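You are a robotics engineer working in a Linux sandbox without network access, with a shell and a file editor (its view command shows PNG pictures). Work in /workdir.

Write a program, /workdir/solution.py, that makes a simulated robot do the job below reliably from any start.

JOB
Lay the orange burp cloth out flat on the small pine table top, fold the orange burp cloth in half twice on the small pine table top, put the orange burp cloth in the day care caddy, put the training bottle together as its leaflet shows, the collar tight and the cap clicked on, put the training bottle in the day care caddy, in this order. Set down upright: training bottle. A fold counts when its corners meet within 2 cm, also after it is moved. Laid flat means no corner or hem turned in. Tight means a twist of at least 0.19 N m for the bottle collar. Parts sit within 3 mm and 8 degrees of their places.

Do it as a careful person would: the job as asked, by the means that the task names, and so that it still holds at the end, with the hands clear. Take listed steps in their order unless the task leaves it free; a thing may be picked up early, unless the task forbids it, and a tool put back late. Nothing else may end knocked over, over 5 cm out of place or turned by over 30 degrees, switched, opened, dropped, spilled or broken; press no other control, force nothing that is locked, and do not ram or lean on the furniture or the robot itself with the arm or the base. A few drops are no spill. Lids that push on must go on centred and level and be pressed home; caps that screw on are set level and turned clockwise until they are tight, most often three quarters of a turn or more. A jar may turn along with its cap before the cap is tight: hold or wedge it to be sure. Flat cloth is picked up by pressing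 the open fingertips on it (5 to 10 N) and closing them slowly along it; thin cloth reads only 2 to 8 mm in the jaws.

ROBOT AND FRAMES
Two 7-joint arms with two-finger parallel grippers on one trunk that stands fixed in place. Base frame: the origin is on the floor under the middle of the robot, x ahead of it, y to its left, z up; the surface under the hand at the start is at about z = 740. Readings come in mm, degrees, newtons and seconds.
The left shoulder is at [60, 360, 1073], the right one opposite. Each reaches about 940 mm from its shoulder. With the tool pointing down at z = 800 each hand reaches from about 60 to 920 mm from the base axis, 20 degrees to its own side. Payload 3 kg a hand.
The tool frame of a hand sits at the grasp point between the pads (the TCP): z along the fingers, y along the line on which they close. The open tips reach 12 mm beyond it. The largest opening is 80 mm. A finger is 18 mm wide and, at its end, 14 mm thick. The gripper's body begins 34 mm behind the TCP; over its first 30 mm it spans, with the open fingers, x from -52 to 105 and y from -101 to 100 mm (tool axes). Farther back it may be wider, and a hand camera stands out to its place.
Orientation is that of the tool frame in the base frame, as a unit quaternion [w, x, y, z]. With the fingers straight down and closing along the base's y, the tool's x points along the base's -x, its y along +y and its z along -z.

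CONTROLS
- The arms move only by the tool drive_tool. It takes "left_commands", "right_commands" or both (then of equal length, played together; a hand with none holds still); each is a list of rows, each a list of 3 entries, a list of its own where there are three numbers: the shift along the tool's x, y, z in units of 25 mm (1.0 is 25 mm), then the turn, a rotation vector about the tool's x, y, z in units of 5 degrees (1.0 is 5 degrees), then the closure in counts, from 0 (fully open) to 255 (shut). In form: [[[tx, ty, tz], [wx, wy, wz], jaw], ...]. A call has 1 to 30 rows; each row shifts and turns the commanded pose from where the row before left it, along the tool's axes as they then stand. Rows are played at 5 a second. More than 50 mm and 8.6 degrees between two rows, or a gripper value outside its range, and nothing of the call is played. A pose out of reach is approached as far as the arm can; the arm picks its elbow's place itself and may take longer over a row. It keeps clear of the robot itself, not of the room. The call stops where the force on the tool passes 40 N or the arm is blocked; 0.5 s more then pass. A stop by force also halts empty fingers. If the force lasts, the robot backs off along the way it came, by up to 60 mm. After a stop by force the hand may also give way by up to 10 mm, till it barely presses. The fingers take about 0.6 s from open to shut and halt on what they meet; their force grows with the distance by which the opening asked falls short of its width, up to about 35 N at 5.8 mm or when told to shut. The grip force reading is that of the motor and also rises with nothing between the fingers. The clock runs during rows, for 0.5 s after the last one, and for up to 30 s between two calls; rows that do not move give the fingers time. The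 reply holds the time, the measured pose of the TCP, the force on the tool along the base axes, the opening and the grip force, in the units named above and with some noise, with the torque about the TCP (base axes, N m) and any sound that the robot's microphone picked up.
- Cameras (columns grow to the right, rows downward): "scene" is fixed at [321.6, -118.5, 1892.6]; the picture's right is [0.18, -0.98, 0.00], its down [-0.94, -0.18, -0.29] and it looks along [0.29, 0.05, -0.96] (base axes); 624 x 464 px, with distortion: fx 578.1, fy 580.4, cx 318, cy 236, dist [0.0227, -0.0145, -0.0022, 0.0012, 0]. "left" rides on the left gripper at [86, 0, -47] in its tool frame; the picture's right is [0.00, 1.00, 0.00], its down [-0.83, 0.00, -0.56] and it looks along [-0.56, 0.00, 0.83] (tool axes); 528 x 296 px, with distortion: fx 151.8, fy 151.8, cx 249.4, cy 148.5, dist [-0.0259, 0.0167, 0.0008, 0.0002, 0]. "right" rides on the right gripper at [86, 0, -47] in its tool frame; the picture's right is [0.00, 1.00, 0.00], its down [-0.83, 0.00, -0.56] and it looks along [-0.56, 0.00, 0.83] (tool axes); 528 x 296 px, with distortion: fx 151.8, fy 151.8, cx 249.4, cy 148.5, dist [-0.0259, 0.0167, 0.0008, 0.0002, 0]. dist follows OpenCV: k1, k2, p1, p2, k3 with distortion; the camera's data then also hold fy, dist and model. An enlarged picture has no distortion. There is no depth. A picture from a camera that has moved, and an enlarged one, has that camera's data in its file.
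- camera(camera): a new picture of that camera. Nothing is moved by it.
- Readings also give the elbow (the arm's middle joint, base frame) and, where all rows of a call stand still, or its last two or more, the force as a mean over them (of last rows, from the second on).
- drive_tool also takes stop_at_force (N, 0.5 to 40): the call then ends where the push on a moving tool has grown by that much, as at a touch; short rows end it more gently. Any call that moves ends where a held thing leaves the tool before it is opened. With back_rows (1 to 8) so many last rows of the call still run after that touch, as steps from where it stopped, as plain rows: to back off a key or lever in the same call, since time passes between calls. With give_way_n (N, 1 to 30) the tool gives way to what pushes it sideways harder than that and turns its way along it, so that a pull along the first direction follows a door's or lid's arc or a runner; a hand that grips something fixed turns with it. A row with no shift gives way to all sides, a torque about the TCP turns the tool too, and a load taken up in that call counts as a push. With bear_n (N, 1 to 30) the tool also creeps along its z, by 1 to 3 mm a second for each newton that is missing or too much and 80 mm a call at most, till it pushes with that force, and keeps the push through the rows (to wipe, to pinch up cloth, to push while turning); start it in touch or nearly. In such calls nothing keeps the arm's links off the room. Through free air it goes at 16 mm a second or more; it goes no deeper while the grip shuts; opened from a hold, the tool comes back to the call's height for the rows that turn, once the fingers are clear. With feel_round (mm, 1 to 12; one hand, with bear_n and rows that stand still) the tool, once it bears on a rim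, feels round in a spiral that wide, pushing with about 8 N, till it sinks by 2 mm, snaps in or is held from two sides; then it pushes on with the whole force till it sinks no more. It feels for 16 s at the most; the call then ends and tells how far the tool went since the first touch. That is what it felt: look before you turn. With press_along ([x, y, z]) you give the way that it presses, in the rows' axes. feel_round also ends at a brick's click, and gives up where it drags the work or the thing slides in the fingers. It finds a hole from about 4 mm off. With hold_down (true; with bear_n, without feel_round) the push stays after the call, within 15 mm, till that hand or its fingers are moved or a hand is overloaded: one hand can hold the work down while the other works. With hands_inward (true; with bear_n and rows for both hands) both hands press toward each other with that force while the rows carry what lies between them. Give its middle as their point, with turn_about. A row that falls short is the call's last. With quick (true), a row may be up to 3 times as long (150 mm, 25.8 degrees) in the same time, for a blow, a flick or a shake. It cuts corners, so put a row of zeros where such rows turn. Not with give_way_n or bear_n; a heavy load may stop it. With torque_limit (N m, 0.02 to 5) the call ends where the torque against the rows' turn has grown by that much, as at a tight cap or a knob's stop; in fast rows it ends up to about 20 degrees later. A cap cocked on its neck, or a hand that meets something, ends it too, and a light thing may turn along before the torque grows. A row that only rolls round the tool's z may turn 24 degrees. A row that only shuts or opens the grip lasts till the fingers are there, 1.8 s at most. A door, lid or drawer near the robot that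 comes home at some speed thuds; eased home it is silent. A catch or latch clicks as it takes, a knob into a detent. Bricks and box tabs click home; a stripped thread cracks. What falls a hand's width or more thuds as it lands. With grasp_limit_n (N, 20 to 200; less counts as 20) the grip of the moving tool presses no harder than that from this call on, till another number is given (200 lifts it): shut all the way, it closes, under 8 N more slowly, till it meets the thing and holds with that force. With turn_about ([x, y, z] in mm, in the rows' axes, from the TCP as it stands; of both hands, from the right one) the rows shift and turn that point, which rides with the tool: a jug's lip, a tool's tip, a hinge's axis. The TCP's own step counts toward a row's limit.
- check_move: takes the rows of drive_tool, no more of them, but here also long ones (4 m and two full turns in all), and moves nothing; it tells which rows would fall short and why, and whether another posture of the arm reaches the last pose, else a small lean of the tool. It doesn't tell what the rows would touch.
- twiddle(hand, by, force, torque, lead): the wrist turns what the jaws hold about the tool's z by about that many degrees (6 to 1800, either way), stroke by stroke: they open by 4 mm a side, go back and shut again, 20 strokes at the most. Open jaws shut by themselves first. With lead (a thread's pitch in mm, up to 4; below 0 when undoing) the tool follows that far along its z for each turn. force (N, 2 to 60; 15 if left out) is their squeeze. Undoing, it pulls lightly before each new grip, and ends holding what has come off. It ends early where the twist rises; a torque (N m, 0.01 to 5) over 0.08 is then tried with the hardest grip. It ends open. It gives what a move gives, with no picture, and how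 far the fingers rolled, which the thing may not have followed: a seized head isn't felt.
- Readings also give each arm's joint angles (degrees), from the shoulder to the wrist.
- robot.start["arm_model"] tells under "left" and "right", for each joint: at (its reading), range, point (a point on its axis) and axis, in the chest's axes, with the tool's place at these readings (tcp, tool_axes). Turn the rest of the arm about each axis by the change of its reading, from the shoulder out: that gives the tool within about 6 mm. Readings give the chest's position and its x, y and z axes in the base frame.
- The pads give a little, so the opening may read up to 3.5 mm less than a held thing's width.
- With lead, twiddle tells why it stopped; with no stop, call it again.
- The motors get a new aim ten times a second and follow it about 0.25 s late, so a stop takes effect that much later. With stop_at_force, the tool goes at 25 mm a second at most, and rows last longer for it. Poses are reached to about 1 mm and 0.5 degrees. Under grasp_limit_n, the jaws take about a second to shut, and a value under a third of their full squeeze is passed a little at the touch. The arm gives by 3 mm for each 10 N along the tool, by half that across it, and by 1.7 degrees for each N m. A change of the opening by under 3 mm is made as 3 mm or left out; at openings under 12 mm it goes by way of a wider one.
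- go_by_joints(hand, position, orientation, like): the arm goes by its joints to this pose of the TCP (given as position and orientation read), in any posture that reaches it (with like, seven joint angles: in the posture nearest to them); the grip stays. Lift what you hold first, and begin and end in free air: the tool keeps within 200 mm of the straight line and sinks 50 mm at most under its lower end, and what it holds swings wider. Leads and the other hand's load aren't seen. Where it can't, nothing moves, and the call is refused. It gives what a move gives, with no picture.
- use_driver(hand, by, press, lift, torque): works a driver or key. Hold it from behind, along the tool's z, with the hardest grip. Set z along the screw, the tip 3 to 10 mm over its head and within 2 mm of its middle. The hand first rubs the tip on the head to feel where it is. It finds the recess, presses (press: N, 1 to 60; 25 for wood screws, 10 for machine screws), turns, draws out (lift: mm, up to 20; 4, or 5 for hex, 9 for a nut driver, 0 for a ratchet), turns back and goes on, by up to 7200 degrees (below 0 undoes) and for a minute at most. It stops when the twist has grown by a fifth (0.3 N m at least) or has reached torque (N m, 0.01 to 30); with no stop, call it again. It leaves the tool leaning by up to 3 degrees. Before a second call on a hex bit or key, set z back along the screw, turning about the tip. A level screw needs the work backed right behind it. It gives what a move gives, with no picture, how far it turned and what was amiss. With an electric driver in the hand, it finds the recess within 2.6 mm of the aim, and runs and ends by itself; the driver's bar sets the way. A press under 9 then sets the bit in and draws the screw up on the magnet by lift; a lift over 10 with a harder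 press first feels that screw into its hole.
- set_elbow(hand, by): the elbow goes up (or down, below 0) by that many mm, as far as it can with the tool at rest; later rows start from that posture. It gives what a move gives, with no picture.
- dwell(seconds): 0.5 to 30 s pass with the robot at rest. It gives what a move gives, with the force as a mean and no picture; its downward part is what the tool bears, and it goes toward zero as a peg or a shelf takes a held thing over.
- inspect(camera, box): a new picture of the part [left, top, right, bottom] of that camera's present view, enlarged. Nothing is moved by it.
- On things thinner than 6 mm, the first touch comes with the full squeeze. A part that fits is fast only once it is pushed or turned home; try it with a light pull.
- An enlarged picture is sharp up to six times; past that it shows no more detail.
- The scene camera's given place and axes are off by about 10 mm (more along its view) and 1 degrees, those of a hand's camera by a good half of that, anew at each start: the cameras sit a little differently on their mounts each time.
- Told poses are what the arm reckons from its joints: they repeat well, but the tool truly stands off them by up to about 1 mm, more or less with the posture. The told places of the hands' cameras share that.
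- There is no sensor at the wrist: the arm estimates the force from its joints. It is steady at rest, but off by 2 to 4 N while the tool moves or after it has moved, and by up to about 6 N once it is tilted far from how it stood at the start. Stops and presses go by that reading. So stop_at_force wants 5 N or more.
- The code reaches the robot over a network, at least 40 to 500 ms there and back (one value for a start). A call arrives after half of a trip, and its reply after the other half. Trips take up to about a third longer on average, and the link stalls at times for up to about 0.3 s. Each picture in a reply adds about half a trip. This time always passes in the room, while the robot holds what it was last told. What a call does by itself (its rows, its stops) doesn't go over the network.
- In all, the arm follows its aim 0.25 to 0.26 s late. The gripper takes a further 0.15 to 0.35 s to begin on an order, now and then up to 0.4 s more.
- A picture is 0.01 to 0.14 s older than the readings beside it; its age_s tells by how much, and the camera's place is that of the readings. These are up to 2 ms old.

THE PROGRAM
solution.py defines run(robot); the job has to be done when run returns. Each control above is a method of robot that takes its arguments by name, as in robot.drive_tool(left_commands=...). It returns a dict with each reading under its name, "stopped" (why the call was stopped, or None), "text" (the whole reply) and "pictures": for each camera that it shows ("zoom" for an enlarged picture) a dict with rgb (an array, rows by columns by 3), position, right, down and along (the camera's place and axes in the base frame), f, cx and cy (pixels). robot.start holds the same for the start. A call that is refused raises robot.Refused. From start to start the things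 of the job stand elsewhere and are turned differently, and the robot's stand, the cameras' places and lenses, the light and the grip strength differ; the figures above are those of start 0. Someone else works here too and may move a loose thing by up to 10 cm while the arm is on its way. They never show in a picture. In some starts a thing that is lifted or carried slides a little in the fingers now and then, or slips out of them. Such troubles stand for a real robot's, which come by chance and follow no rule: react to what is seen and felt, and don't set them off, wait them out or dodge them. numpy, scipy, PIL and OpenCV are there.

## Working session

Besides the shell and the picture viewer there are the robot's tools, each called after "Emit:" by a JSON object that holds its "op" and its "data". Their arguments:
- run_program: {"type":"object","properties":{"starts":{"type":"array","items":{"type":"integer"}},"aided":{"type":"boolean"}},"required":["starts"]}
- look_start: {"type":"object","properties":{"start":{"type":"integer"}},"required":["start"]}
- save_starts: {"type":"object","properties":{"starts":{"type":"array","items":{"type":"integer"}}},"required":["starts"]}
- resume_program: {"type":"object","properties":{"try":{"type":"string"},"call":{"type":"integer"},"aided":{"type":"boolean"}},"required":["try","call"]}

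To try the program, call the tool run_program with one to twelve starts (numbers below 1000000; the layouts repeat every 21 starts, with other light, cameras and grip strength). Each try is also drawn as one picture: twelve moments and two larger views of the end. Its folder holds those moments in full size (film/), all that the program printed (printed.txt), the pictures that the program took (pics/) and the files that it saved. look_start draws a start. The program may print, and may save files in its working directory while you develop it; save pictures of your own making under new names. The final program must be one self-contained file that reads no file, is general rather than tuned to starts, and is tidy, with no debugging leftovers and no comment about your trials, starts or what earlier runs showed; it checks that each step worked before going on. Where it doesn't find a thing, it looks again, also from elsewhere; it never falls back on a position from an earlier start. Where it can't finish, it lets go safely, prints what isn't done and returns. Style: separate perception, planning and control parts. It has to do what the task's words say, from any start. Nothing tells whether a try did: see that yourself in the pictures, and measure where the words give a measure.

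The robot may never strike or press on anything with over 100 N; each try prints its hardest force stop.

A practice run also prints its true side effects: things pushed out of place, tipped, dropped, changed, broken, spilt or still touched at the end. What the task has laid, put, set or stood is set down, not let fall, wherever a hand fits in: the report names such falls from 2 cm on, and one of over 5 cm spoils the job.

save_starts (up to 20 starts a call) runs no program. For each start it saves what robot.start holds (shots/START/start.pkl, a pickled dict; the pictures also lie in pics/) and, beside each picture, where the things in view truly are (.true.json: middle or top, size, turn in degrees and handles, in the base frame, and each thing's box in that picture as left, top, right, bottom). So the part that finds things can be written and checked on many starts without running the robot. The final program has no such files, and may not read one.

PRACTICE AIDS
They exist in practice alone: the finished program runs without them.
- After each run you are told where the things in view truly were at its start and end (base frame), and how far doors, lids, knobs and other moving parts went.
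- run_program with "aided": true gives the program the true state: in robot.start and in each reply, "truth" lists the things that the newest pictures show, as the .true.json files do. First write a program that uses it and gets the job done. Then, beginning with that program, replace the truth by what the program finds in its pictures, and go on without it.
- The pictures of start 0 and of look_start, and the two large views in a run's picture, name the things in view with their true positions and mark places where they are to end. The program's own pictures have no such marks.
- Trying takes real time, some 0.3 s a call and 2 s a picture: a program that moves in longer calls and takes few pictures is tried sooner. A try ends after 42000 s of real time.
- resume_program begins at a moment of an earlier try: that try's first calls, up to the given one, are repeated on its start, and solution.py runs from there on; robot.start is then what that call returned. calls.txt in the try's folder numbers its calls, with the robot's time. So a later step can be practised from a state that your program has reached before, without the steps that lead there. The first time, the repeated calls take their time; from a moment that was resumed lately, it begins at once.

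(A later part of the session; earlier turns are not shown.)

```bash
cd /workdir; wc -l src/*.py; cat src/10_base.py src/20_control.py
```

```text
   98 src/10_base.py
   94 src/20_control.py
  222 src/30_vision.py
  257 src/40_things.py
  288 src/50_planning.py
  143 src/60_station.py
  224 src/70_cloth.py
  257 src/80_bottle.py
   31 src/90_run.py
 1614 total
"""Fold the burp cloth, assemble the training bottle and pack both into the day care caddy.

Millimetres, degrees and newtons in the base frame throughout. A hand's pose is the vector
(x, y, z, yaw, lean_x, lean_y): the fingers point down, are turned by yaw about the vertical,
and the wrist then leans toward (lean_x, lean_y) by that vector's length.
"""
from contextlib import suppress
from dataclasses import dataclass
from functools import cached_property
from itertools import combinations

import cv2
import numpy as np
from scipy import ndimage, optimize
from scipy.spatial.transform import Rotation

LEFT, RIGHT = "left", "right"
TABLE_Z = 740.0
TIP = 12.0
FULL_OPENING = 80.0
SHOULDER = {LEFT: np.array([60.0, 360.0, 1073.0]), RIGHT: np.array([60.0, -360.0, 1073.0])}
CAMERA_ON_TOOL = np.array([86.0, 0.0, -47.0])
CAMERA_AXES = np.array([[0.0, 1.0, 0.0], [-0.827, 0.0, -0.562], [-0.562, 0.0, 0.827]])
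TCP_IN_CAMERA = np.array([0.0, 44.7, 87.2])
PADS_IN_CAMERA, PAD_SPACING = np.array([-0.3, 42.2, 85.9]), 87.6
BEYOND_FINGERS, WHOLE_PICTURE = 0.26, 2.0


class Trouble(Exception):
    """A step did not have its intended effect."""


class Dropped(Trouble):
    """What a hand held has slipped out of it."""


# ======================================================================================
# Geometry
# ======================================================================================

def unit(vector):
    return np.asarray(vector, float) / np.linalg.norm(vector)


def heading(angle):
    return np.array([np.cos(np.radians(angle)), np.sin(np.radians(angle))])


def bearing(vector):
    return np.degrees(np.arctan2(vector[1], vector[0]))


def wrap(angle, around=0.0, period=360.0):
    return (angle - around + period / 2) % period - period / 2 + around


def turned(points, angle):
    """Level points (..., 2) turned about the origin."""
    cos, sin = heading(angle)
    return np.asarray(points, float) @ np.array([[cos, sin], [-sin, cos]])


def pose(xy, z, yaw=0.0, lean=(0.0, 0.0)):
    return np.array([xy[0], xy[1], z, yaw, lean[0], lean[1]], float)


def shifted(start, dx=0.0, dy=0.0, dz=0.0):
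    return start + np.array([dx, dy, dz, 0.0, 0.0, 0.0])


def leaning(lean):
    return Rotation.from_rotvec([-lean[1], lean[0], 0.0], degrees=True).as_matrix()


def tool_axes(hand_pose):
    """The tool's x, y and z axes as columns."""
    turn = Rotation.from_euler("z", hand_pose[3], degrees=True).as_matrix()
    return leaning(hand_pose[4:6]) @ turn @ np.diag([-1.0, 1.0, -1.0])


def middle_yaw(hand, xy):
    """The middle of the wrist's range of turn when the hand is over xy."""
    return bearing(np.asarray(xy)[:2] - SHOULDER[hand][:2]) + (45.0 if hand == RIGHT else -45.0)


def pose_from_reading(hand, position, quaternion):
    axes = Rotation.from_quat(np.roll(quaternion, -1)).as_matrix()
    up = -axes[:, 2]
    lean = np.degrees(np.arctan2(np.hypot(up[0], up[1]), up[2])) * heading(bearing(up))
    yaw = bearing(-(leaning(lean).T @ axes)[:, 0])
    return pose(position, position[2], wrap(yaw, middle_yaw(hand, position)), lean)


def camera_over(target, distance, yaw, tilt):
    """The pose that puts the hand camera straight over target, the tool tilted to bring it into view."""
    result = pose(target, 0.0, yaw, tilt * heading(yaw))
    result[:3] = np.asarray(target, float) + [0.0, 0.0, distance] - tool_axes(result) @ CAMERA_ON_TOOL
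    return result


# ======================================================================================
# Control
# ======================================================================================

class Arms:
    """Drives the hands through poses and keeps the latest readings."""

    ROWS_PER_CALL = 30

    def __init__(self, robot):
        self.robot = robot
        self.readings = dict(robot.start)
        self.asked_opening = {LEFT: FULL_OPENING, RIGHT: FULL_OPENING}

    def pose(self, hand):
        return pose_from_reading(hand, self.readings[hand + "_position"], self.readings[hand + "_orientation"])

    def opening(self, hand):
        return self.readings[hand + "_width"]

    @staticmethod
    def command(shift, turn, opening):
        return [(np.asarray(shift) / 25).tolist(), (np.asarray(turn) / 5).tolist(),
                float(np.clip(255 * (1 - opening / FULL_OPENING), 0, 255))]

    def drive(self, steps, **options):
        """Plays steps, hand -> [(shift, turn, opening)] in the tool's axes; returns why it stopped, or None."""
        for first in range(0, len(next(iter(steps.values()))), self.ROWS_PER_CALL):
            commands = {}
            for hand, rows in steps.items():
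                rows = rows[first:first + self.ROWS_PER_CALL]
                commands[hand + "_commands"] = [self.command(*row) for row in rows]
                self.asked_opening[hand] = rows[-1][2]
            self.readings.update(self.robot.drive_tool(**commands, **options))
            if "left the tool" in (self.readings["stopped"] or ""):
                raise Dropped("something slipped out of a hand")
            if self.readings["stopped"]:
                return self.readings["stopped"]
        return None

    def steps_along(self, hand, track, openings=None):
        track = [self.pose(hand), *track]
        axes = [tool_axes(p) for p in track]
        return [(axes[i].T @ (track[i + 1][:3] - track[i][:3]),
                 Rotation.from_matrix(axes[i].T @ axes[i + 1]).as_rotvec(degrees=True),
                 self.asked_opening[hand] if openings is None else openings[i])
                for i in range(len(track) - 1)]

    def can_follow(self, hand, track):
        rows = [self.command(*step) for step in self.steps_along(hand, track)]
        return "fall short" not in self.robot.check_move(**{hand + "_commands": rows})["text"]

    def follow(self, tracks, openings=None, **options):
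        """Plays one row for each pose of the tracks, hand -> [pose]."""
        return self.drive({hand: self.steps_along(hand, track, openings) for hand, track in tracks.items()}, **options)

    def try_move(self, ways, step=40.0, turn=8.0, rest=0, **options):
        """Moves the hands together along straight lines through their waypoints, hand -> [pose]."""
        tracks = {hand: [self.pose(hand)] for hand in ways}
        for goals in zip(*ways.values()):
            changes = [goal - track[-1] for goal, track in zip(goals, tracks.values())]
            count = int(np.ceil(max(max(np.linalg.norm(c[:3]) / step, (abs(c[3]) + np.hypot(*c[4:])) / turn, 1)
                                    for c in changes)))
            for change, track in zip(changes, tracks.values()):
                track.extend([track[-1] + change * i / count for i in range(1, count + 1)])
        return self.follow({hand: track[1:] + track[-1:] * rest for hand, track in tracks.items()}, **options)

    def is_at(self, goals, tolerance):
        misses = [self.pose(hand) - goal for hand, goal in goals.items()]
        return all(np.linalg.norm(miss[:3]) < tolerance and np.linalg.norm(miss[3:]) < tolerance + 1 for miss in misses)

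    def move_together(self, goals, step=40.0, tolerance=3.0, **options):
        """Moves the hands straight to their goals, hand -> pose; raises Trouble if they do not get there."""
        for _ in range(3):
            stopped = self.try_move({hand: [goal] for hand, goal in goals.items()}, step, **options)
            if self.is_at(goals, tolerance):
                return
            if stopped and "reach" not in stopped:
                break
        raise Trouble(f"a hand did not get where it was sent ({stopped or 'out of reach'})")

    def move(self, hand, *way, step=40.0, **options):
        for index, goal in enumerate(way, 1):
            if index == len(way) or not self.is_at({hand: goal}, 3.0):
                self.move_together({hand: goal}, step, **options)

    def hold(self, hands, rows, **options):
        """Rows that stand still, e.g. to let a press build up."""
        return self.drive({h: [((0, 0, 0), (0, 0, 0), self.asked_opening[h])] * rows for h in hands}, **options)

    def set_opening(self, hands, opening, rows=1, **options):
        return self.drive({h: [((0, 0, 0), (0, 0, 0), opening)] * rows for h in hands}, **options)
```

```bash
cd /workdir; cat src/50_planning.py
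```

```text
# ======================================================================================
# Planning
# ======================================================================================

NEAREST, FARTHEST, YAW_RANGE = 225.0, 700.0, 157.0
SAFE_Z, HOVER_Z, ON_CLOTH_Z = 1090.0, 850.0, 753.0
REST = {LEFT: pose((400, 380), SAFE_Z, -90), RIGHT: pose((420, -320), SAFE_Z, 90)}


@dataclass(frozen=True)
class Grip:
    """How a part is held: the TCP's height over its base, its width there, and the opening before the hold."""
    height: float
    width: float
    opening: float


GRIPS = {BOTTLE: Grip(92, 41.5, 66), BAND: Grip(23, 64, 80), RING: Grip(13.5, 59, 78), VENT: Grip(27, 22, 42),
         NIPPLE: Grip(33, 10.5, 40), COLLAR: Grip(22, 52.5, 72), CAP: Grip(28, 46, 66), WHOLE: Grip(124, 51, 72)}


def stretch(hand, hand_pose):
    """The distance from the shoulder to the wrist."""
    along = tool_axes(hand_pose)[:, 2]
    flange = hand_pose[:3] - 207 * along - SHOULDER[hand]
    return np.linalg.norm(flange - 88 * unit(flange - (flange @ along) * along))


def in_reach(hand, *poses, nearest=NEAREST):
    return all(nearest <= stretch(hand, p) <= FARTHEST and abs(p[3] - middle_yaw(hand, p)) <= YAW_RANGE + 0.1
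               for p in poses)


def within_yaw_range(hand, hand_pose):
    middle = middle_yaw(hand, hand_pose)
    return pose(hand_pose, hand_pose[2], np.clip(hand_pose[3], middle - YAW_RANGE, middle + YAW_RANGE), hand_pose[4:])


def plan_lookout(hand, camera_xy, distance, yaw, tilt):
    """The pose for a view from straight over camera_xy, or of the same spot from as near as the arm reaches."""
    outward = unit(np.asarray(camera_xy) - SHOULDER[hand][:2])
    for offset in np.outer(sorted(range(-400, 300, 10), key=abs), outward):
        squint = np.degrees(np.arctan(offset @ heading(yaw) / distance))
        goal = within_yaw_range(hand, camera_over([*(camera_xy + offset), TABLE_Z], distance, yaw, tilt + squint))
        if NEAREST <= stretch(hand, goal) <= FARTHEST - 10:
            return goal
    raise Trouble("a place on the table is out of the cameras' reach")


def between(start, goal, step=25.0, turn=10.0):
    """Poses along the straight way from start to goal, without start."""
    change = goal - start
    count = int(np.ceil(max(np.linalg.norm(change[:3]) / step, (abs(change[3]) + np.hypot(*change[4:])) / turn, 1)))
    return [start + change * i / count for i in range(1, count + 1)]


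def hand_boxes(opening, load=None):
    """The hand, and the part that it holds, as boxes in the tool's axes: (low corner, high corner)."""
    half = opening / 2
    boxes = [((-9, -half - 14, -12), (9, half + 14, TIP)), ((-11, -half - 34, -34), (11, half + 34, -12)),
             ((-32, -101, -100), (32, 101, -34)), ((-52, -45, -100), (110, 45, -34)), ((-60, -60, -300), (60, 60, -100))]
    if load:
        boxes.append(((-load.span, -load.span, GRIPS[load].height - load.height),
                      (load.span, load.span, GRIPS[load].height)))
    return np.array(boxes, float)


def clearance(points, poses, boxes):
    """The least distance between the obstacle points and the hand's boxes at any of the poses."""
    least = np.inf
    for hand_pose in poses:
        near = points[np.linalg.norm(points[:, :2] - hand_pose[:2], axis=1) < 220]
        local = ((near - hand_pose[:3]) @ tool_axes(hand_pose))[:, None]
        gaps = np.maximum(np.maximum(boxes[:, 0] - local, local - boxes[:, 1]), 0)
        least = min(least, np.linalg.norm(gaps, axis=2).min(initial=np.inf))
    return least


def first_clear(hand, ways, points, boxes):
    """The first of the ways, each a list of poses, that is within reach and clear of the obstacle points."""
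    for way in ways:
        track = [way[0], *(p for a, b in zip(way, way[1:]) for p in between(a, b))]
        if in_reach(hand, *way, nearest=190.0) and clearance(points, track, boxes) > 4:
            return way
    raise Trouble(f"there is no room for the {hand} hand at the cloth")


@dataclass
class Scene:
    """Where things are: places holds the parts that stand on the table, fitted those that are on the bottle."""
    table: Box
    caddy: Box
    leaflet: Box
    places: dict
    fitted: tuple = ()
    handles: float = 0.0

    @property
    def stack_top(self):
        return max([TABLE_Z + BOTTLE.height] + [SEAT_Z[part] + part.height for part in self.fitted if part is not RING])

    def marks(self, part):
        """The parts, with their base heights, by which a thing that stands on the table is best seen."""
        on_it = self.fitted if part in (BOTTLE, WHOLE) else ()
        return [(mark, SEAT_Z[mark]) for mark in (BAND, RING) if mark in on_it] or [(part, TABLE_Z)]

    def ring_z(self, part):
        """The height of the handle ring if it is, or is on, that part."""
        return dict(self.marks(part)).get(RING)

    @property
    def front(self):
        return self.table.low[0]

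    def obstacles(self, without=()):
        """Points on everything that a hand could run into."""
        line = np.linspace(-1, 1, 23)
        rim = np.concatenate([self.caddy.point(a, b) for a, b in ((line, 1), (line, -1), (1, line), (-1, line))])
        layers = [(rim, CADDY_RIM_Z), (rim, TABLE_Z + 30)]
        layers += [(self.leaflet.point(depth, line), TABLE_Z + LEAFLET_HEIGHT * (1 - abs(depth)))
                   for depth in np.linspace(-1, 0.4, 15)]
        next_door = np.c_[self.table.centre[0] + line * TABLE_SIZE[0] / 2, np.full(len(line), self.table.high[1])]
        layers += [(next_door + [0, aside], TABLE_Z + 36) for aside in (35, 70, 105)]
        layers += [(next_door[14:] + [0, 125], TABLE_Z + height) for height in range(60, 280, 40)]
        circle = heading(np.arange(0.0, 360.0, 20.0)).T
        for part, place in self.places.items():
            if part in without:
                continue
            layers += [(place + radius * circle, TABLE_Z + height) for radius, height in part.profile]
            if part in (BOTTLE, WHOLE):
                layers += [(place + 30 * circle, z) for z in np.linspace(TABLE_Z + 20, self.stack_top, 6)]
            if self.ring_z(part):
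                layers += [(place + np.outer([-radius, radius], heading(self.handles)), self.ring_z(part) + height)
                           for radius, height in ((42, 6), (55, 16), (58, 34))]
        return np.concatenate([np.c_[xy, np.full(len(xy), z)] for xy, z in layers])


def plan_route(scene, start, goal, boxes, without=()):
    """Waypoints up, across and down: as low as is clear, if need be by way of the lane before the leaflet."""
    points, lane = scene.obstacles(without), scene.leaflet.low[0] - 130
    lowest = max(start[2], goal[2])
    for z in [*np.arange(lowest, SAFE_Z, 20.0), max(lowest, SAFE_Z)]:
        first, last = (pose(p, z, p[3], p[4:]) for p in (start, goal))
        detour = [shifted(p, dx=min(0.0, lane - p[0])) for p in (first, last)]
        for way in ([first, last], [first, *detour, last]):
            if clearance(points, [p for a, b in zip(way, way[1:]) for p in between(a, b)], boxes) > 10:
                return [*way, goal]
    return [first, last, goal]


def gripping(place, z, yaw, pitch):
    """A pose whose wrist leans about the jaw axis only, so that an upright part stays upright at any yaw."""
    return pose(place, z, yaw, pitch * heading(yaw))


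def plan_grasp(scene, hand, part, place, near_yaw, pitches=(0, 7, -7, 14, -14, 20, -20), handles=None):
    """The pose in which to take a part from place, or to leave it there, and its clearance; None if out of reach."""
    points, boxes = scene.obstacles([part]), hand_boxes(GRIPS[part].opening)
    z, options = TABLE_Z + GRIPS[part].height, []
    for pitch in pitches:
        for yaw in middle_yaw(hand, place) + np.arange(-150.0, 151.0, 10.0):
            grasp = gripping(place, z + 0.15 * abs(pitch), yaw, pitch)
            askew = 0.0 if handles is None else abs(wrap(yaw - handles, period=180.0))
            if askew <= 35 and in_reach(hand, grasp, shifted(grasp, dz=100), nearest=190.0):
                room = clearance(points, [grasp, shifted(grasp, dz=40)], boxes)
                cost = -min(room, 8) * 3 - min(room, 25) + abs(pitch) + 0.02 * abs(yaw - near_yaw) + 0.1 * askew
                options.append((cost, grasp, room))
        if options and pitch == 0 and min(options, key=lambda option: option[0])[2] > 8:
            break
    return min(options, key=lambda option: option[0])[1:] if options else None


def plan_flat_cloth(scene):
    """Where the cloth is to lie flat: square to the table, between the caddy, the leaflet and the front edge."""
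    x = min(max(540.0, scene.front + 170), scene.leaflet.low[0] - CLOTH_SIZE[0] / 2 - 30)
    return Box(np.array([x, scene.caddy.high[1] + 42 + CLOTH_SIZE[1] / 2]), CLOTH_SIZE)


def cloth_zone_gap(scene, part, places):
    """How far a part at these places stays clear of all that the cloth and the hands sweep while folding."""
    flat = plan_flat_cloth(scene)
    low, high = np.array([scene.front - 100, flat.low[1]]), flat.high + 14
    return Box((low + high) / 2, high - low).distance(places) - (125.0 if part is BOTTLE else part.span + 4)


def free_places(scene, part):
    """Places on the left half of the table with the room that a part would have there."""
    grid = Grid(scene.table.low + [45, 420], scene.table.high - [100, 40], 10.0)
    places = grid.xy.reshape(-1, 2)
    room = scene.leaflet.distance(places) - 110
    for other, place in scene.places.items():
        if other is not part:
            room = np.minimum(room, np.linalg.norm(places - place, axis=1) - other.span - part.span
                              - (30 if BOTTLE in (part, other) else 0))
    distance = np.linalg.norm(places - SHOULDER[LEFT][:2], axis=1)
    easy = (distance > 315) & (distance < 760)
    return places[easy], room[easy]


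def plan_parking(scene, part, keep_cloth_zone=True):
    """A free place for a part, near to where it stands."""
    places, room = free_places(scene, part)
    if keep_cloth_zone:
        room = np.where(cloth_zone_gap(scene, part, places) > 5, room, -np.inf)
    way = np.linalg.norm(places - scene.places[part], axis=1)
    best = np.argmax(np.minimum(room, 40) - 0.04 * way)
    if room[best] < 5:
        raise Trouble(f"there is no room to set the {part.name} aside")
    return places[best]


def plan_bench(scene):
    """Where the bottle is put together: clear of everything and within easy reach of both hands."""
    places, room = free_places(scene, BOTTLE)
    wanted = np.array([max(scene.front + 110, 460.0), 0.0])
    return places[np.argmax(np.minimum(room, 70) - 0.2 * np.linalg.norm(places - wanted, axis=1))]


def plan_corner_pull(scene, cloth, flat, corners):
    """For each hand, where its shut fingertips press on its corner and where they slide it; corners: hand -> index."""
    points, boxes, ways = scene.obstacles(), hand_boxes(0.0), {}
    for hand, index in corners.items():
        opposite, side = (index + 2) % 4, 1 if hand == LEFT else -1
        inward, goal_inward = (unit(c[opposite] - c[index]) for c in (cloth.corners, flat.corners))
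        options = ([pose(corner + inset * way, ON_CLOTH_Z + 0.15 * lean, -side * yaw, (0.0, -side * lean))
                    for corner, way in ((cloth.corners[index], inward), (flat.corners[index], goal_inward))]
                   for inset in range(28, 90, 4) for lean in (0, 8, 16, 22) for yaw in (90, 45, 0, 135))
        ways[hand] = first_clear(hand, options, points, boxes)
    return ways


def plan_first_fold(scene, cloth):
    """For each hand, the pinch on the cloth's middle line, then the way that lays both halves down together."""
    middles = {RIGHT: cloth.corners[:2].mean(0), LEFT: cloth.corners[2:].mean(0)}
    across = unit(middles[LEFT] - middles[RIGHT])
    along, points, ways = turned(across, -90.0), scene.obstacles(), {}
    stations = ((0, 0), (0, 135), (-130, 135), (-130, 118), (-80, 98), (30, 30), (70, 11), (100, 19))
    for hand, outward in ((LEFT, across), (RIGHT, -across)):
        options = ([pose(middles[hand] + (ahead - 4) * along - inset * outward, ON_CLOTH_Z + 0.15 * lean + up,
                         bearing(-outward), -lean * outward) for ahead, up in stations]
                   for inset in (16, 24, 32) for lean in (0, 8, 16, 22))
        ways[hand] = first_clear(hand, options, points, hand_boxes(48.0))
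    return ways


def scooping(tip, roll, opening=0.0):
    """The pose, jaws along x and wrist leaning back by roll, that has the near finger's inner tip at tip."""
    result = pose(tip, tip[2], 90.0, (-roll, 0.0))
    result[:3] += tool_axes(result) @ [0.0, -opening / 2, -TIP]
    return result


def plan_scoop(front, y, roll):
    """Places for the near fingertip: down before the table, in under the overhanging hems, up onto the top."""
    depth = FULL_OPENING * np.sin(np.radians(roll)) - 5
    stations = ((-39, 80), (-39, 0), (-35, -0.55 * depth), (-23, -0.83 * depth), (-4.5, -depth), (-1.5, -5), (1.5, 4),
                (7.5, 5))
    return [np.array([front + ahead, y, TABLE_Z + up]) for ahead, up in stations]


def plan_second_fold(held, goal):
    """The way on which the scooped hems roll over from the fingertips' place held to goal."""
    return [scooping(held + [15, 0, 31], 10), scooping(held + [60, 0, 52], -8), scooping(held + [130, 0, 52], -15),
            scooping(goal + [-50, 0, 23], 0), scooping(goal, 0)]


def plan_laying_in(caddy, hanging):
    """The way that lays the cloth, which hangs that far from the fingertips, along the far half of the caddy."""
    first = CADDY_SIZE[0] / 2 - CADDY_WALL - 30
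    last = first - hanging - 15
    stations = ((first, 254), (first, hanging + 8), (first - 25, hanging - 15), (last + 20, 46), (last, 14),
                (last - 40, 14))
    return [pose(caddy.centre + turned([along, 16.0], caddy.yaw), CADDY_FLOOR_Z + up + TIP, 90 + caddy.yaw)
            for along, up in stations]


def plan_standing_in(caddy, cloth):
    """The pose in which the right hand leaves the bottle in the caddy, between its near wall and the cloth."""
    wall = CADDY_WALL - CADDY_SIZE[0] / 2
    hems = turned(cloth.outline - caddy.centre, -caddy.yaw)[:, 0].min()
    place = caddy.centre + turned([np.clip((wall + hems) / 2, wall + 44, wall + 62), 0.0], caddy.yaw)
    for pitch in (0, 7, 14, 20):
        release = gripping(place, CADDY_FLOOR_Z + GRIPS[WHOLE].height + 0.15 * pitch, 0.0, pitch)
        if in_reach(RIGHT, release, shifted(release, dz=100)):
            break
    return release
```

```bash
cd /workdir; cat src/60_station.py src/70_cloth.py
```

```text
# ======================================================================================
# The job: looking around and moving about
# ======================================================================================

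class Station:
    """The robot at its table, with what it knows of the scene."""

    def __init__(self, robot):
        self.arms = Arms(robot)
        self.eyes = Eyes(robot, self.arms)
        self.scene = None
        self.load = {LEFT: None, RIGHT: None}

    def travel(self, hand, goal, opening=None, step=40.0):
        load = self.load[hand]
        widest = max(self.arms.opening(hand), opening or 0.0)
        route = plan_route(self.scene, self.arms.pose(hand), goal, hand_boxes(widest, load), [load])
        if opening is not None:
            self.arms.asked_opening[hand] = opening
        self.arms.move(hand, *route, step=step)

    def rest(self, *hands):
        for hand in hands:
            if np.linalg.norm(self.arms.pose(hand) - REST[hand]) > 10:
                self.travel(hand, REST[hand])

    def look_down(self, hand, camera_xy, distance, yaw, tilt, *window):
        self.travel(hand, plan_lookout(hand, camera_xy, distance, yaw, tilt), FULL_OPENING)
        return self.eyes.look(hand, *window)

    def calibrate(self):
        """Learns both hand cameras; returns the views taken for that."""
        hands, pictures = {LEFT: 210.0, RIGHT: -190.0}, {LEFT: [], RIGHT: []}
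        self.arms.move_together({hand: pose(self.arms.pose(hand), SAFE_Z) for hand in hands})
        for yaw, tilt in ((0, 22), (-55, 22), (0, 0), (55, 22)):
            self.arms.move_together({hand: camera_over([470.0, y, TABLE_Z], 390.0, yaw, tilt)
                                     for hand, y in hands.items()}, rest=1)
            for hand in hands:
                pictures[hand].append(self.eyes.picture(hand))
        return [view for hand in hands for view in self.eyes.calibrate(hand, pictures[hand])]

    def survey(self):
        views = self.calibrate()
        self.arms.move(LEFT, REST[LEFT])
        table = self.search("table", find_table, views, [(540, -100), (400, 0)], 390.0, 15.0)
        x, y = max(table.low[0] + 130, 440.0), table.centre[1]
        leaflet = self.search("leaflet", lambda seen: find_leaflet(seen[-1:], table), [],
                              [(x, y), (x + 60, y + 60), (x, y - 80)], 390.0, 0.0)
        self.scene = Scene(table, Box(table.centre, np.zeros(2)), leaflet, {})
        self.locate_caddy()
        self.rest(RIGHT)
        self.locate_parts(PARTS)

    def search(self, name, finder, views, lookouts, distance, tilt):
        """Runs finder on the views at hand, then with more that the right hand takes from high up."""
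        for lookout in [None] * bool(views) + lookouts:
            if lookout is not None:
                self.arms.try_move({RIGHT: [camera_over([*lookout, TABLE_Z], distance, 0.0, tilt)]}, rest=1)
                views = views + [self.eyes.look(RIGHT)]
            found = finder(views)
            if found is not None:
                return found
        raise Trouble(f"the {name} was not found")

    def locate_caddy(self):
        table = self.scene.table
        for along, across in ((200, 170), (140, 260), (260, 240)):
            view = self.look_down(RIGHT, np.maximum(table.low + [along, across], [480, -420]), 390.0, 0.0, 22.0)
            caddy = find_caddy([view], table)
            if caddy is not None:
                self.scene.caddy = caddy
                return
        raise Trouble("the caddy was not found")

    def look_into_caddy(self):
        """The cloth as it lies in the caddy."""
        caddy = self.scene.caddy
        for along in (0.3, 0.0, 0.5):
            view = self.look_down(RIGHT, caddy.point(along, 0), 300.0, 90.0, 22.0, caddy.centre, CADDY_SIZE / 2 + 10)
            cloth = find_cloth(view, caddy.centre, CADDY_SIZE / 2 + 10, {}, CADDY_FLOOR_Z + 6)
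            if cloth is not None and caddy.distance(cloth.outline).max() < 0:
                return cloth
        raise Trouble("the cloth does not lie in the caddy")

    def locate_parts(self, parts):
        """Finds upright parts on the table with the left hand's camera, from more sides while one is missing."""
        table, missing = self.scene.table, list(parts)
        low, high = table.low + [0, 250], table.high + [-60, 10]
        for lookouts in (((170, -170), (340, -170)), ((120, -20), (400, -40)), ((150, -400), (300, -380))):
            views = [self.look_down(LEFT, (table.low[0] + along, table.high[1] + across), 400.0, -90.0, 20.0,
                                    (table.low[0] + along, table.high[1] + across - 40), np.array([280, 210]))
                     for along, across in lookouts]
            for part in list(missing):
                if self.note_part(views, part, low, high, 0.35):
                    missing.remove(part)
            if not missing:
                return
        raise Trouble(f"the {missing[0].name} was not found standing on the table")

    def note_part(self, views, part, low, high, least):
        """Notes where a part stands if the views show it well enough between these corners; returns whether they do."""
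        scene, marks = self.scene, self.scene.marks(part)
        taken = [scene.places[COLLAR]] if part is CAP and COLLAR in scene.places else []
        place, score = find_upright(views, marks, low, high, taken=taken)
        if score < (least if marks[0][0] is part else 0.6 * least):
            return False
        scene.places[part] = place
        if scene.ring_z(part):
            scene.handles = find_handles(views, place, scene.ring_z(part))
        return True

    def sight(self, hand, part):
        """Looks from where the hand is at the place of a part; returns whether it stands there, and notes just where."""
        place = self.scene.places[part]
        view = self.eyes.look(hand, place, 62.0, (TABLE_Z, TABLE_Z + part.height))
        return self.note_part([view], part, place - 20, place + 21, 0.3)

    def touch_down(self, hand, lowest, force=5.0, step=1.5):
        """Lowers a hand till it touches something or its TCP is at lowest; returns whether it touched."""
        here = self.arms.pose(hand)
        goal = pose(here, lowest, here[3], here[4:])
        return self.arms.try_move({hand: [goal]}, step=step, stop_at_force=force) is not None

    def lift(self, hands, by, step=30.0):
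        """Takes the push off slowly, then goes straight up."""
        poses = {hand: self.arms.pose(hand) for hand in hands}
        self.arms.try_move({hand: [shifted(p, dz=10)] for hand, p in poses.items()}, step=5.0)
        self.arms.try_move({hand: [shifted(p, dz=by)] for hand, p in poses.items()}, step=step)

    def let_go(self):
        """Sets down whatever the hands hold and takes them clear."""
        for hand in (LEFT, RIGHT):
            with suppress(Trouble):
                if self.arms.asked_opening[hand] == 0 and self.arms.opening(hand) > 0.6:
                    self.touch_down(hand, TABLE_Z + TIP + 5, force=6.0, step=5.0)
                    self.arms.set_opening([hand], min(self.arms.opening(hand) + 20, FULL_OPENING))
            with suppress(Trouble):
                self.load[hand] = None
                self.lift([hand], max(10.0, 980.0 - self.arms.pose(hand)[2]))
                if self.scene:
                    self.rest(hand)


# ======================================================================================
# The job: the cloth
# ======================================================================================

STRIP_SIZE = CLOTH_SIZE * [0.5, 1.0]
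FOLDED_SIZE = CLOTH_SIZE / 2
OVERHANG = 14.0


class ClothWork:
    """Spreads the cloth, folds it twice and lays it into the caddy."""

    def __init__(self, station):
        self.station, self.arms, self.eyes, self.scene = station, station.arms, station.eyes, station.scene
        self.cloth = None

    # ---------------------------------------------------------------- looking at it and sliding it

    def look(self, expected=None, yaw=0.0, distance=340.0):
        """Measures the cloth from above: close up where it is expected, else from high over the table."""
        table, places = self.scene.table, self.scene.places
        self.station.rest(LEFT)
        if expected is not None:
            half = (expected.high - expected.low) / 2 + 45
            view = self.station.look_down(RIGHT, expected.centre, distance, yaw, 22.0, expected.centre, half)
            self.cloth = find_cloth(view, expected.centre, half, places)
            if self.cloth is not None:
                return self.cloth
        x, y = max(self.scene.front + 230, 500.0), table.centre[1]
        for lookout in ((x, y), (x - 100, y), (x + 80, y), (x, y - 150), (x, y + 150)):
            view = self.station.look_down(RIGHT, lookout, 440.0, 0.0, 20.0)
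            rough = find_cloth(view, table.centre, TABLE_SIZE / 2 + [80, 0], places)
            if rough is not None:
                centre, half = rough.box.centre, (rough.box.high - rough.box.low) / 2 + 25
                self.cloth = find_cloth(self.eyes.look(RIGHT, centre, half), centre, half, places) or rough
                return self.cloth
        raise Trouble("the cloth was not found")

    def press(self, starts, opening):
        """Sets the fingertips on the cloth, unless a last look shows that it has moved; returns whether it did."""
        for hand in (hand for hand in (RIGHT, LEFT) if hand in starts):
            self.station.travel(hand, pose(starts[hand], HOVER_Z, starts[hand][3], starts[hand][4:]), opening)
        if any(cloth_has_moved(self.eyes.look(hand), self.cloth, start[:2]) for hand, start in starts.items()):
            return False
        self.arms.move_together({hand: shifted(start, dz=36) for hand, start in starts.items()}, step=25.0)
        self.arms.try_move({hand: [shifted(start, dz=12)] for hand, start in starts.items()}, step=8.0)
        for hand in starts:
            self.station.touch_down(hand, ON_CLOTH_Z - 15)
        return True

    def slide(self, ways, opening, step):
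        """Presses on the cloth at the first pose of each way and slides it through the others."""
        if not self.press({hand: way[0] for hand, way in ways.items()}, opening):
            return
        self.arms.hold(ways, 2, bear_n=5)
        for leg in range(1, len(next(iter(ways.values())))):
            goals = {hand: [pose(way[leg], self.arms.pose(hand)[2], way[leg][3], way[leg][4:])] for hand, way in ways.items()}
            self.arms.try_move(goals, step=step, turn=4.0, bear_n=5)
        self.station.lift(ways, HOVER_Z - ON_CLOTH_Z)

    # ---------------------------------------------------------------- spreading it

    def lies_flat(self):
        corners = self.cloth.corners
        sides = np.linalg.norm(np.roll(corners, -1, axis=0) - corners, axis=1)
        diagonals = np.linalg.norm(corners[:2] - corners[2:], axis=1)
        return (self.cloth.area > 0.965 * CLOTH_SIZE.prod() and np.abs(sides - np.tile(CLOTH_SIZE, 2)).max() < 8
                and diagonals.min() > np.linalg.norm(CLOTH_SIZE) - 10)

    def lay_flat(self):
        """Pulls opposite corners apart, one diagonal at a time, till the cloth lies flat where it is to be folded."""
        flat = plan_flat_cloth(self.scene)
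        self.look()
        for _ in range(8):
            misses = np.linalg.norm(self.cloth.corners - flat.corners, axis=1)
            if self.lies_flat() and misses.max() < 25 and self.cloth.box.low[1] > flat.low[1] - 9:
                return
            corners = self.cloth.corners
            diagonals = [np.linalg.norm(corners[i] - corners[i + 2]) for i in (0, 1)]
            first = diagonals[0] - misses[[0, 2]].max() < diagonals[1] - misses[[1, 3]].max()
            pair = {RIGHT: 0, LEFT: 2} if first else {RIGHT: 1, LEFT: 3}
            self.slide(plan_corner_pull(self.scene, self.cloth, flat, pair), 0.0, 6.0)
            self.look(flat, distance=380.0)
        raise Trouble("the cloth did not come to lie flat")

    # ---------------------------------------------------------------- folding it

    def pinch(self, hands, opening):
        """Closes the fingertips along the cloth that they press on; returns whether all hands hold some of it."""
        self.arms.hold(hands, 3, bear_n=11, grasp_limit_n=200)
        for _ in range(3):
            widths = [*np.arange(opening - 8, 1, -8.0), 0.0, 0.0, 0.0]
            still = {hand: [((0, 0, 0), (0, 0, 0), width) for width in widths] for hand in hands}
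            if self.arms.drive(still, bear_n=11) is None:
                break
            opening = max(self.arms.opening(hand) for hand in hands)
        return all(0.6 < self.arms.opening(hand) < 9 for hand in hands)

    def pinched_evenly(self, hand):
        """Whether the two halves reach equally far from the pinch, with no pleat in either."""
        here, view = self.arms.pose(hand), self.eyes.look(hand)
        start = here[:2] + 14 * heading(here[3])
        near, far = (find_hem(view, start, self.cloth.box.yaw + turn, 16.0) for turn in (180.0, 0.0))
        return min(near, far) > 102 and abs(far - near - 6) < 10

    def fold_once(self):
        """Lifts the cloth by its middle line and lays the two hanging halves down on each other."""
        for _ in range(5):
            ways = plan_first_fold(self.scene, self.cloth)
            if self.press({hand: way[0] for hand, way in ways.items()}, 48.0):
                if self.pinch(ways, 48.0) and all(self.pinched_evenly(hand) for hand in ways):
                    break
                self.arms.set_opening(ways, 48.0, rows=3, bear_n=5)
                self.station.lift(ways, HOVER_Z - ON_CLOTH_Z)
            self.lay_flat()
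        else:
            raise Trouble("the cloth could not be pinched up evenly")
        self.arms.try_move({hand: [shifted(way[0], dz=10)] for hand, way in ways.items()}, step=5.0)
        for leg in range(1, len(ways[RIGHT]) - 1):
            self.arms.try_move({hand: [way[leg]] for hand, way in ways.items()}, step=14.0)
        self.arms.set_opening(ways, 14.0)
        self.arms.try_move({hand: way[-1:] for hand, way in ways.items()}, step=6.0)
        self.station.lift(ways, 130.0)
        self.check_fold(self.look(Box(self.cloth.box.centre + [10, 0], STRIP_SIZE)), STRIP_SIZE)

    @staticmethod
    def check_fold(cloth, size):
        if np.abs(np.sort(cloth.box.size) - size).max() > 20 or cloth.area < 0.85 * size.prod():
            raise Trouble("the corners of the fold do not meet")

    def turn_to_edge(self, turn):
        """Turns the cloth by about that angle so that it lies lengthways, its near hems just over the front edge."""
        length, y = self.cloth.box.size.max(), max(self.scene.caddy.high[1] + 135, -110.0)
        pivot = np.array([self.scene.front + max(length / 2, 150.0), max(y, self.scene.caddy.high[1] + length / 2 + 30)])
        for _ in range(6):
            box = self.cloth.box
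            lengthways = box.yaw + (0.0 if box.size[0] > box.size[1] else 90.0)
            turn = wrap(-lengthways, turn, 180.0)
            goal = np.array([self.scene.front - OVERHANG + box.size.max() / 2, y])
            if abs(turn) < 20:
                overhang = self.measure_overhang()
                if abs(turn) < 2.5 and abs(overhang - OVERHANG) < 3 and abs(box.centre[1] - y) < 20:
                    return overhang
                goal[0] = box.centre[0] + overhang - OVERHANG
            way = [(box.centre, 0.0)] + [(pivot, 0.1 * turn), (pivot, turn)] * int(abs(turn) >= 20) + [(goal, turn)]
            self.slide({RIGHT: [pose(xy, ON_CLOTH_Z, yaw) for xy, yaw in way]}, 78.0, 8.0 if abs(turn) >= 20 else 3.0)
            turn = turn if np.linalg.norm(self.arms.pose(RIGHT)[:2] - box.centre) < 1 else 0.0
            self.look(Box(goal, np.sort(box.size)[::-1]), 90.0, 280.0)
        raise Trouble("the cloth could not be brought to the table's edge")

    def measure_overhang(self):
        """How far the hems stand out over the front edge, seen from straight above it."""
        box = self.cloth.box
        edge = np.array([self.scene.front, box.centre[1]])
        view = self.station.look_down(RIGHT, np.maximum(edge, [270, -999]), 230.0, 90.0, 22.0, edge, np.array([60, 135]))
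        self.scene.table.centre[0] += find_front_edge(view, self.scene.table, edge[1]) - self.scene.front
        return find_hem(view, np.array([self.scene.front + 60, edge[1]]), 180.0, 100.0) - 60

    def scoop(self, y):
        """Grips the overhanging hems from below and above; returns where the fingertips are, or None if it missed."""
        for roll in (25.0, 22.0, 19.0, 16.0):
            tips = plan_scoop(self.scene.front, y, roll)
            way = [scooping(tip, roll, FULL_OPENING) for tip in tips]
            self.station.travel(RIGHT, way[0], FULL_OPENING)
            if self.arms.can_follow(RIGHT, [shifted(p, dx=-4) for p in way]):
                break
        else:
            raise Trouble("the table's front edge is out of reach")
        self.arms.move(RIGHT, way[1], step=20.0)
        if self.arms.try_move({RIGHT: way[2:]}, step=7.0) is None:
            widths = list(np.linspace(FULL_OPENING, 0, 9)[1:])
            self.arms.follow({RIGHT: [scooping(tips[-1], roll, w) for w in [FULL_OPENING] * 2 + widths]},
                             widths + [0.0, 0.0], grasp_limit_n=200)
            if self.arms.opening(RIGHT) > 1.0:
                return tips[-1]
            self.arms.set_opening([RIGHT], 30.0)
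        here = self.arms.pose(RIGHT)
        self.arms.try_move({RIGHT: [shifted(here, dx=min(0.0, way[0][0] - here[0]), dz=15), way[0]]}, step=10.0)
        return None

    def scoop_at_edge(self, turn, corner, aside):
        """Turns the hems to the edge and grips them that far left of a corner; returns the tips and the overhang."""
        for _ in range(3):
            overhang = self.turn_to_edge(turn)
            held = self.scoop(self.cloth.corners[corner, 1] + aside)
            if held is not None:
                return held, overhang
            turn = 0.0
            self.look(self.cloth.box, 90.0, 280.0)
        raise Trouble("the cloth's hems could not be gripped")

    def fold_again(self):
        """Takes one end of the strip and rolls it over onto the other end."""
        held, overhang = self.scoop_at_edge(90.0, 0, 56.0)
        far_corner = self.cloth.corners[1]
        goal = np.array([far_corner[0] - overhang - 14, far_corner[1] + 58, TABLE_Z + 16])
        self.arms.try_move({RIGHT: plan_second_fold(held, goal)}, step=16.0, turn=7.0)
        self.arms.set_opening([RIGHT], 50.0, rows=2)
        self.arms.try_move({RIGHT: [shifted(self.arms.pose(RIGHT), dx=48)]}, step=7.0)
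        self.station.lift([RIGHT], 100.0)
        self.check_fold(self.look(Box(far_corner + [-93, 68], FOLDED_SIZE[::-1]), 90.0, 280.0), FOLDED_SIZE)

    def fold(self):
        self.fold_once()
        self.fold_again()

    # ---------------------------------------------------------------- packing it

    def pack(self):
        """Takes the folded cloth by all its hems, so that they stay together, and lays it into the caddy."""
        self.station.locate_caddy()
        held, overhang = self.scoop_at_edge(180.0, 3, -52.0)
        up = [scooping(held + [ahead, 0, rise], roll)
              for ahead, rise, roll in ((10, 50, 10), (60, 120, 0), (130, 175, 0), (150, 250, 0))]
        self.arms.try_move({RIGHT: up}, step=16.0)
        way = plan_laying_in(self.scene.caddy, FOLDED_SIZE[1] - overhang - 7.5)
        self.arms.move(RIGHT, way[0], step=25.0)
        self.arms.try_move({RIGHT: way[1:-1]}, step=12.0)
        self.arms.set_opening([RIGHT], 44.0)
        self.arms.try_move({RIGHT: way[-1:]}, step=7.0)
        self.station.lift([RIGHT], 150.0)
        self.check_fold(self.station.look_into_caddy(), FOLDED_SIZE)
```

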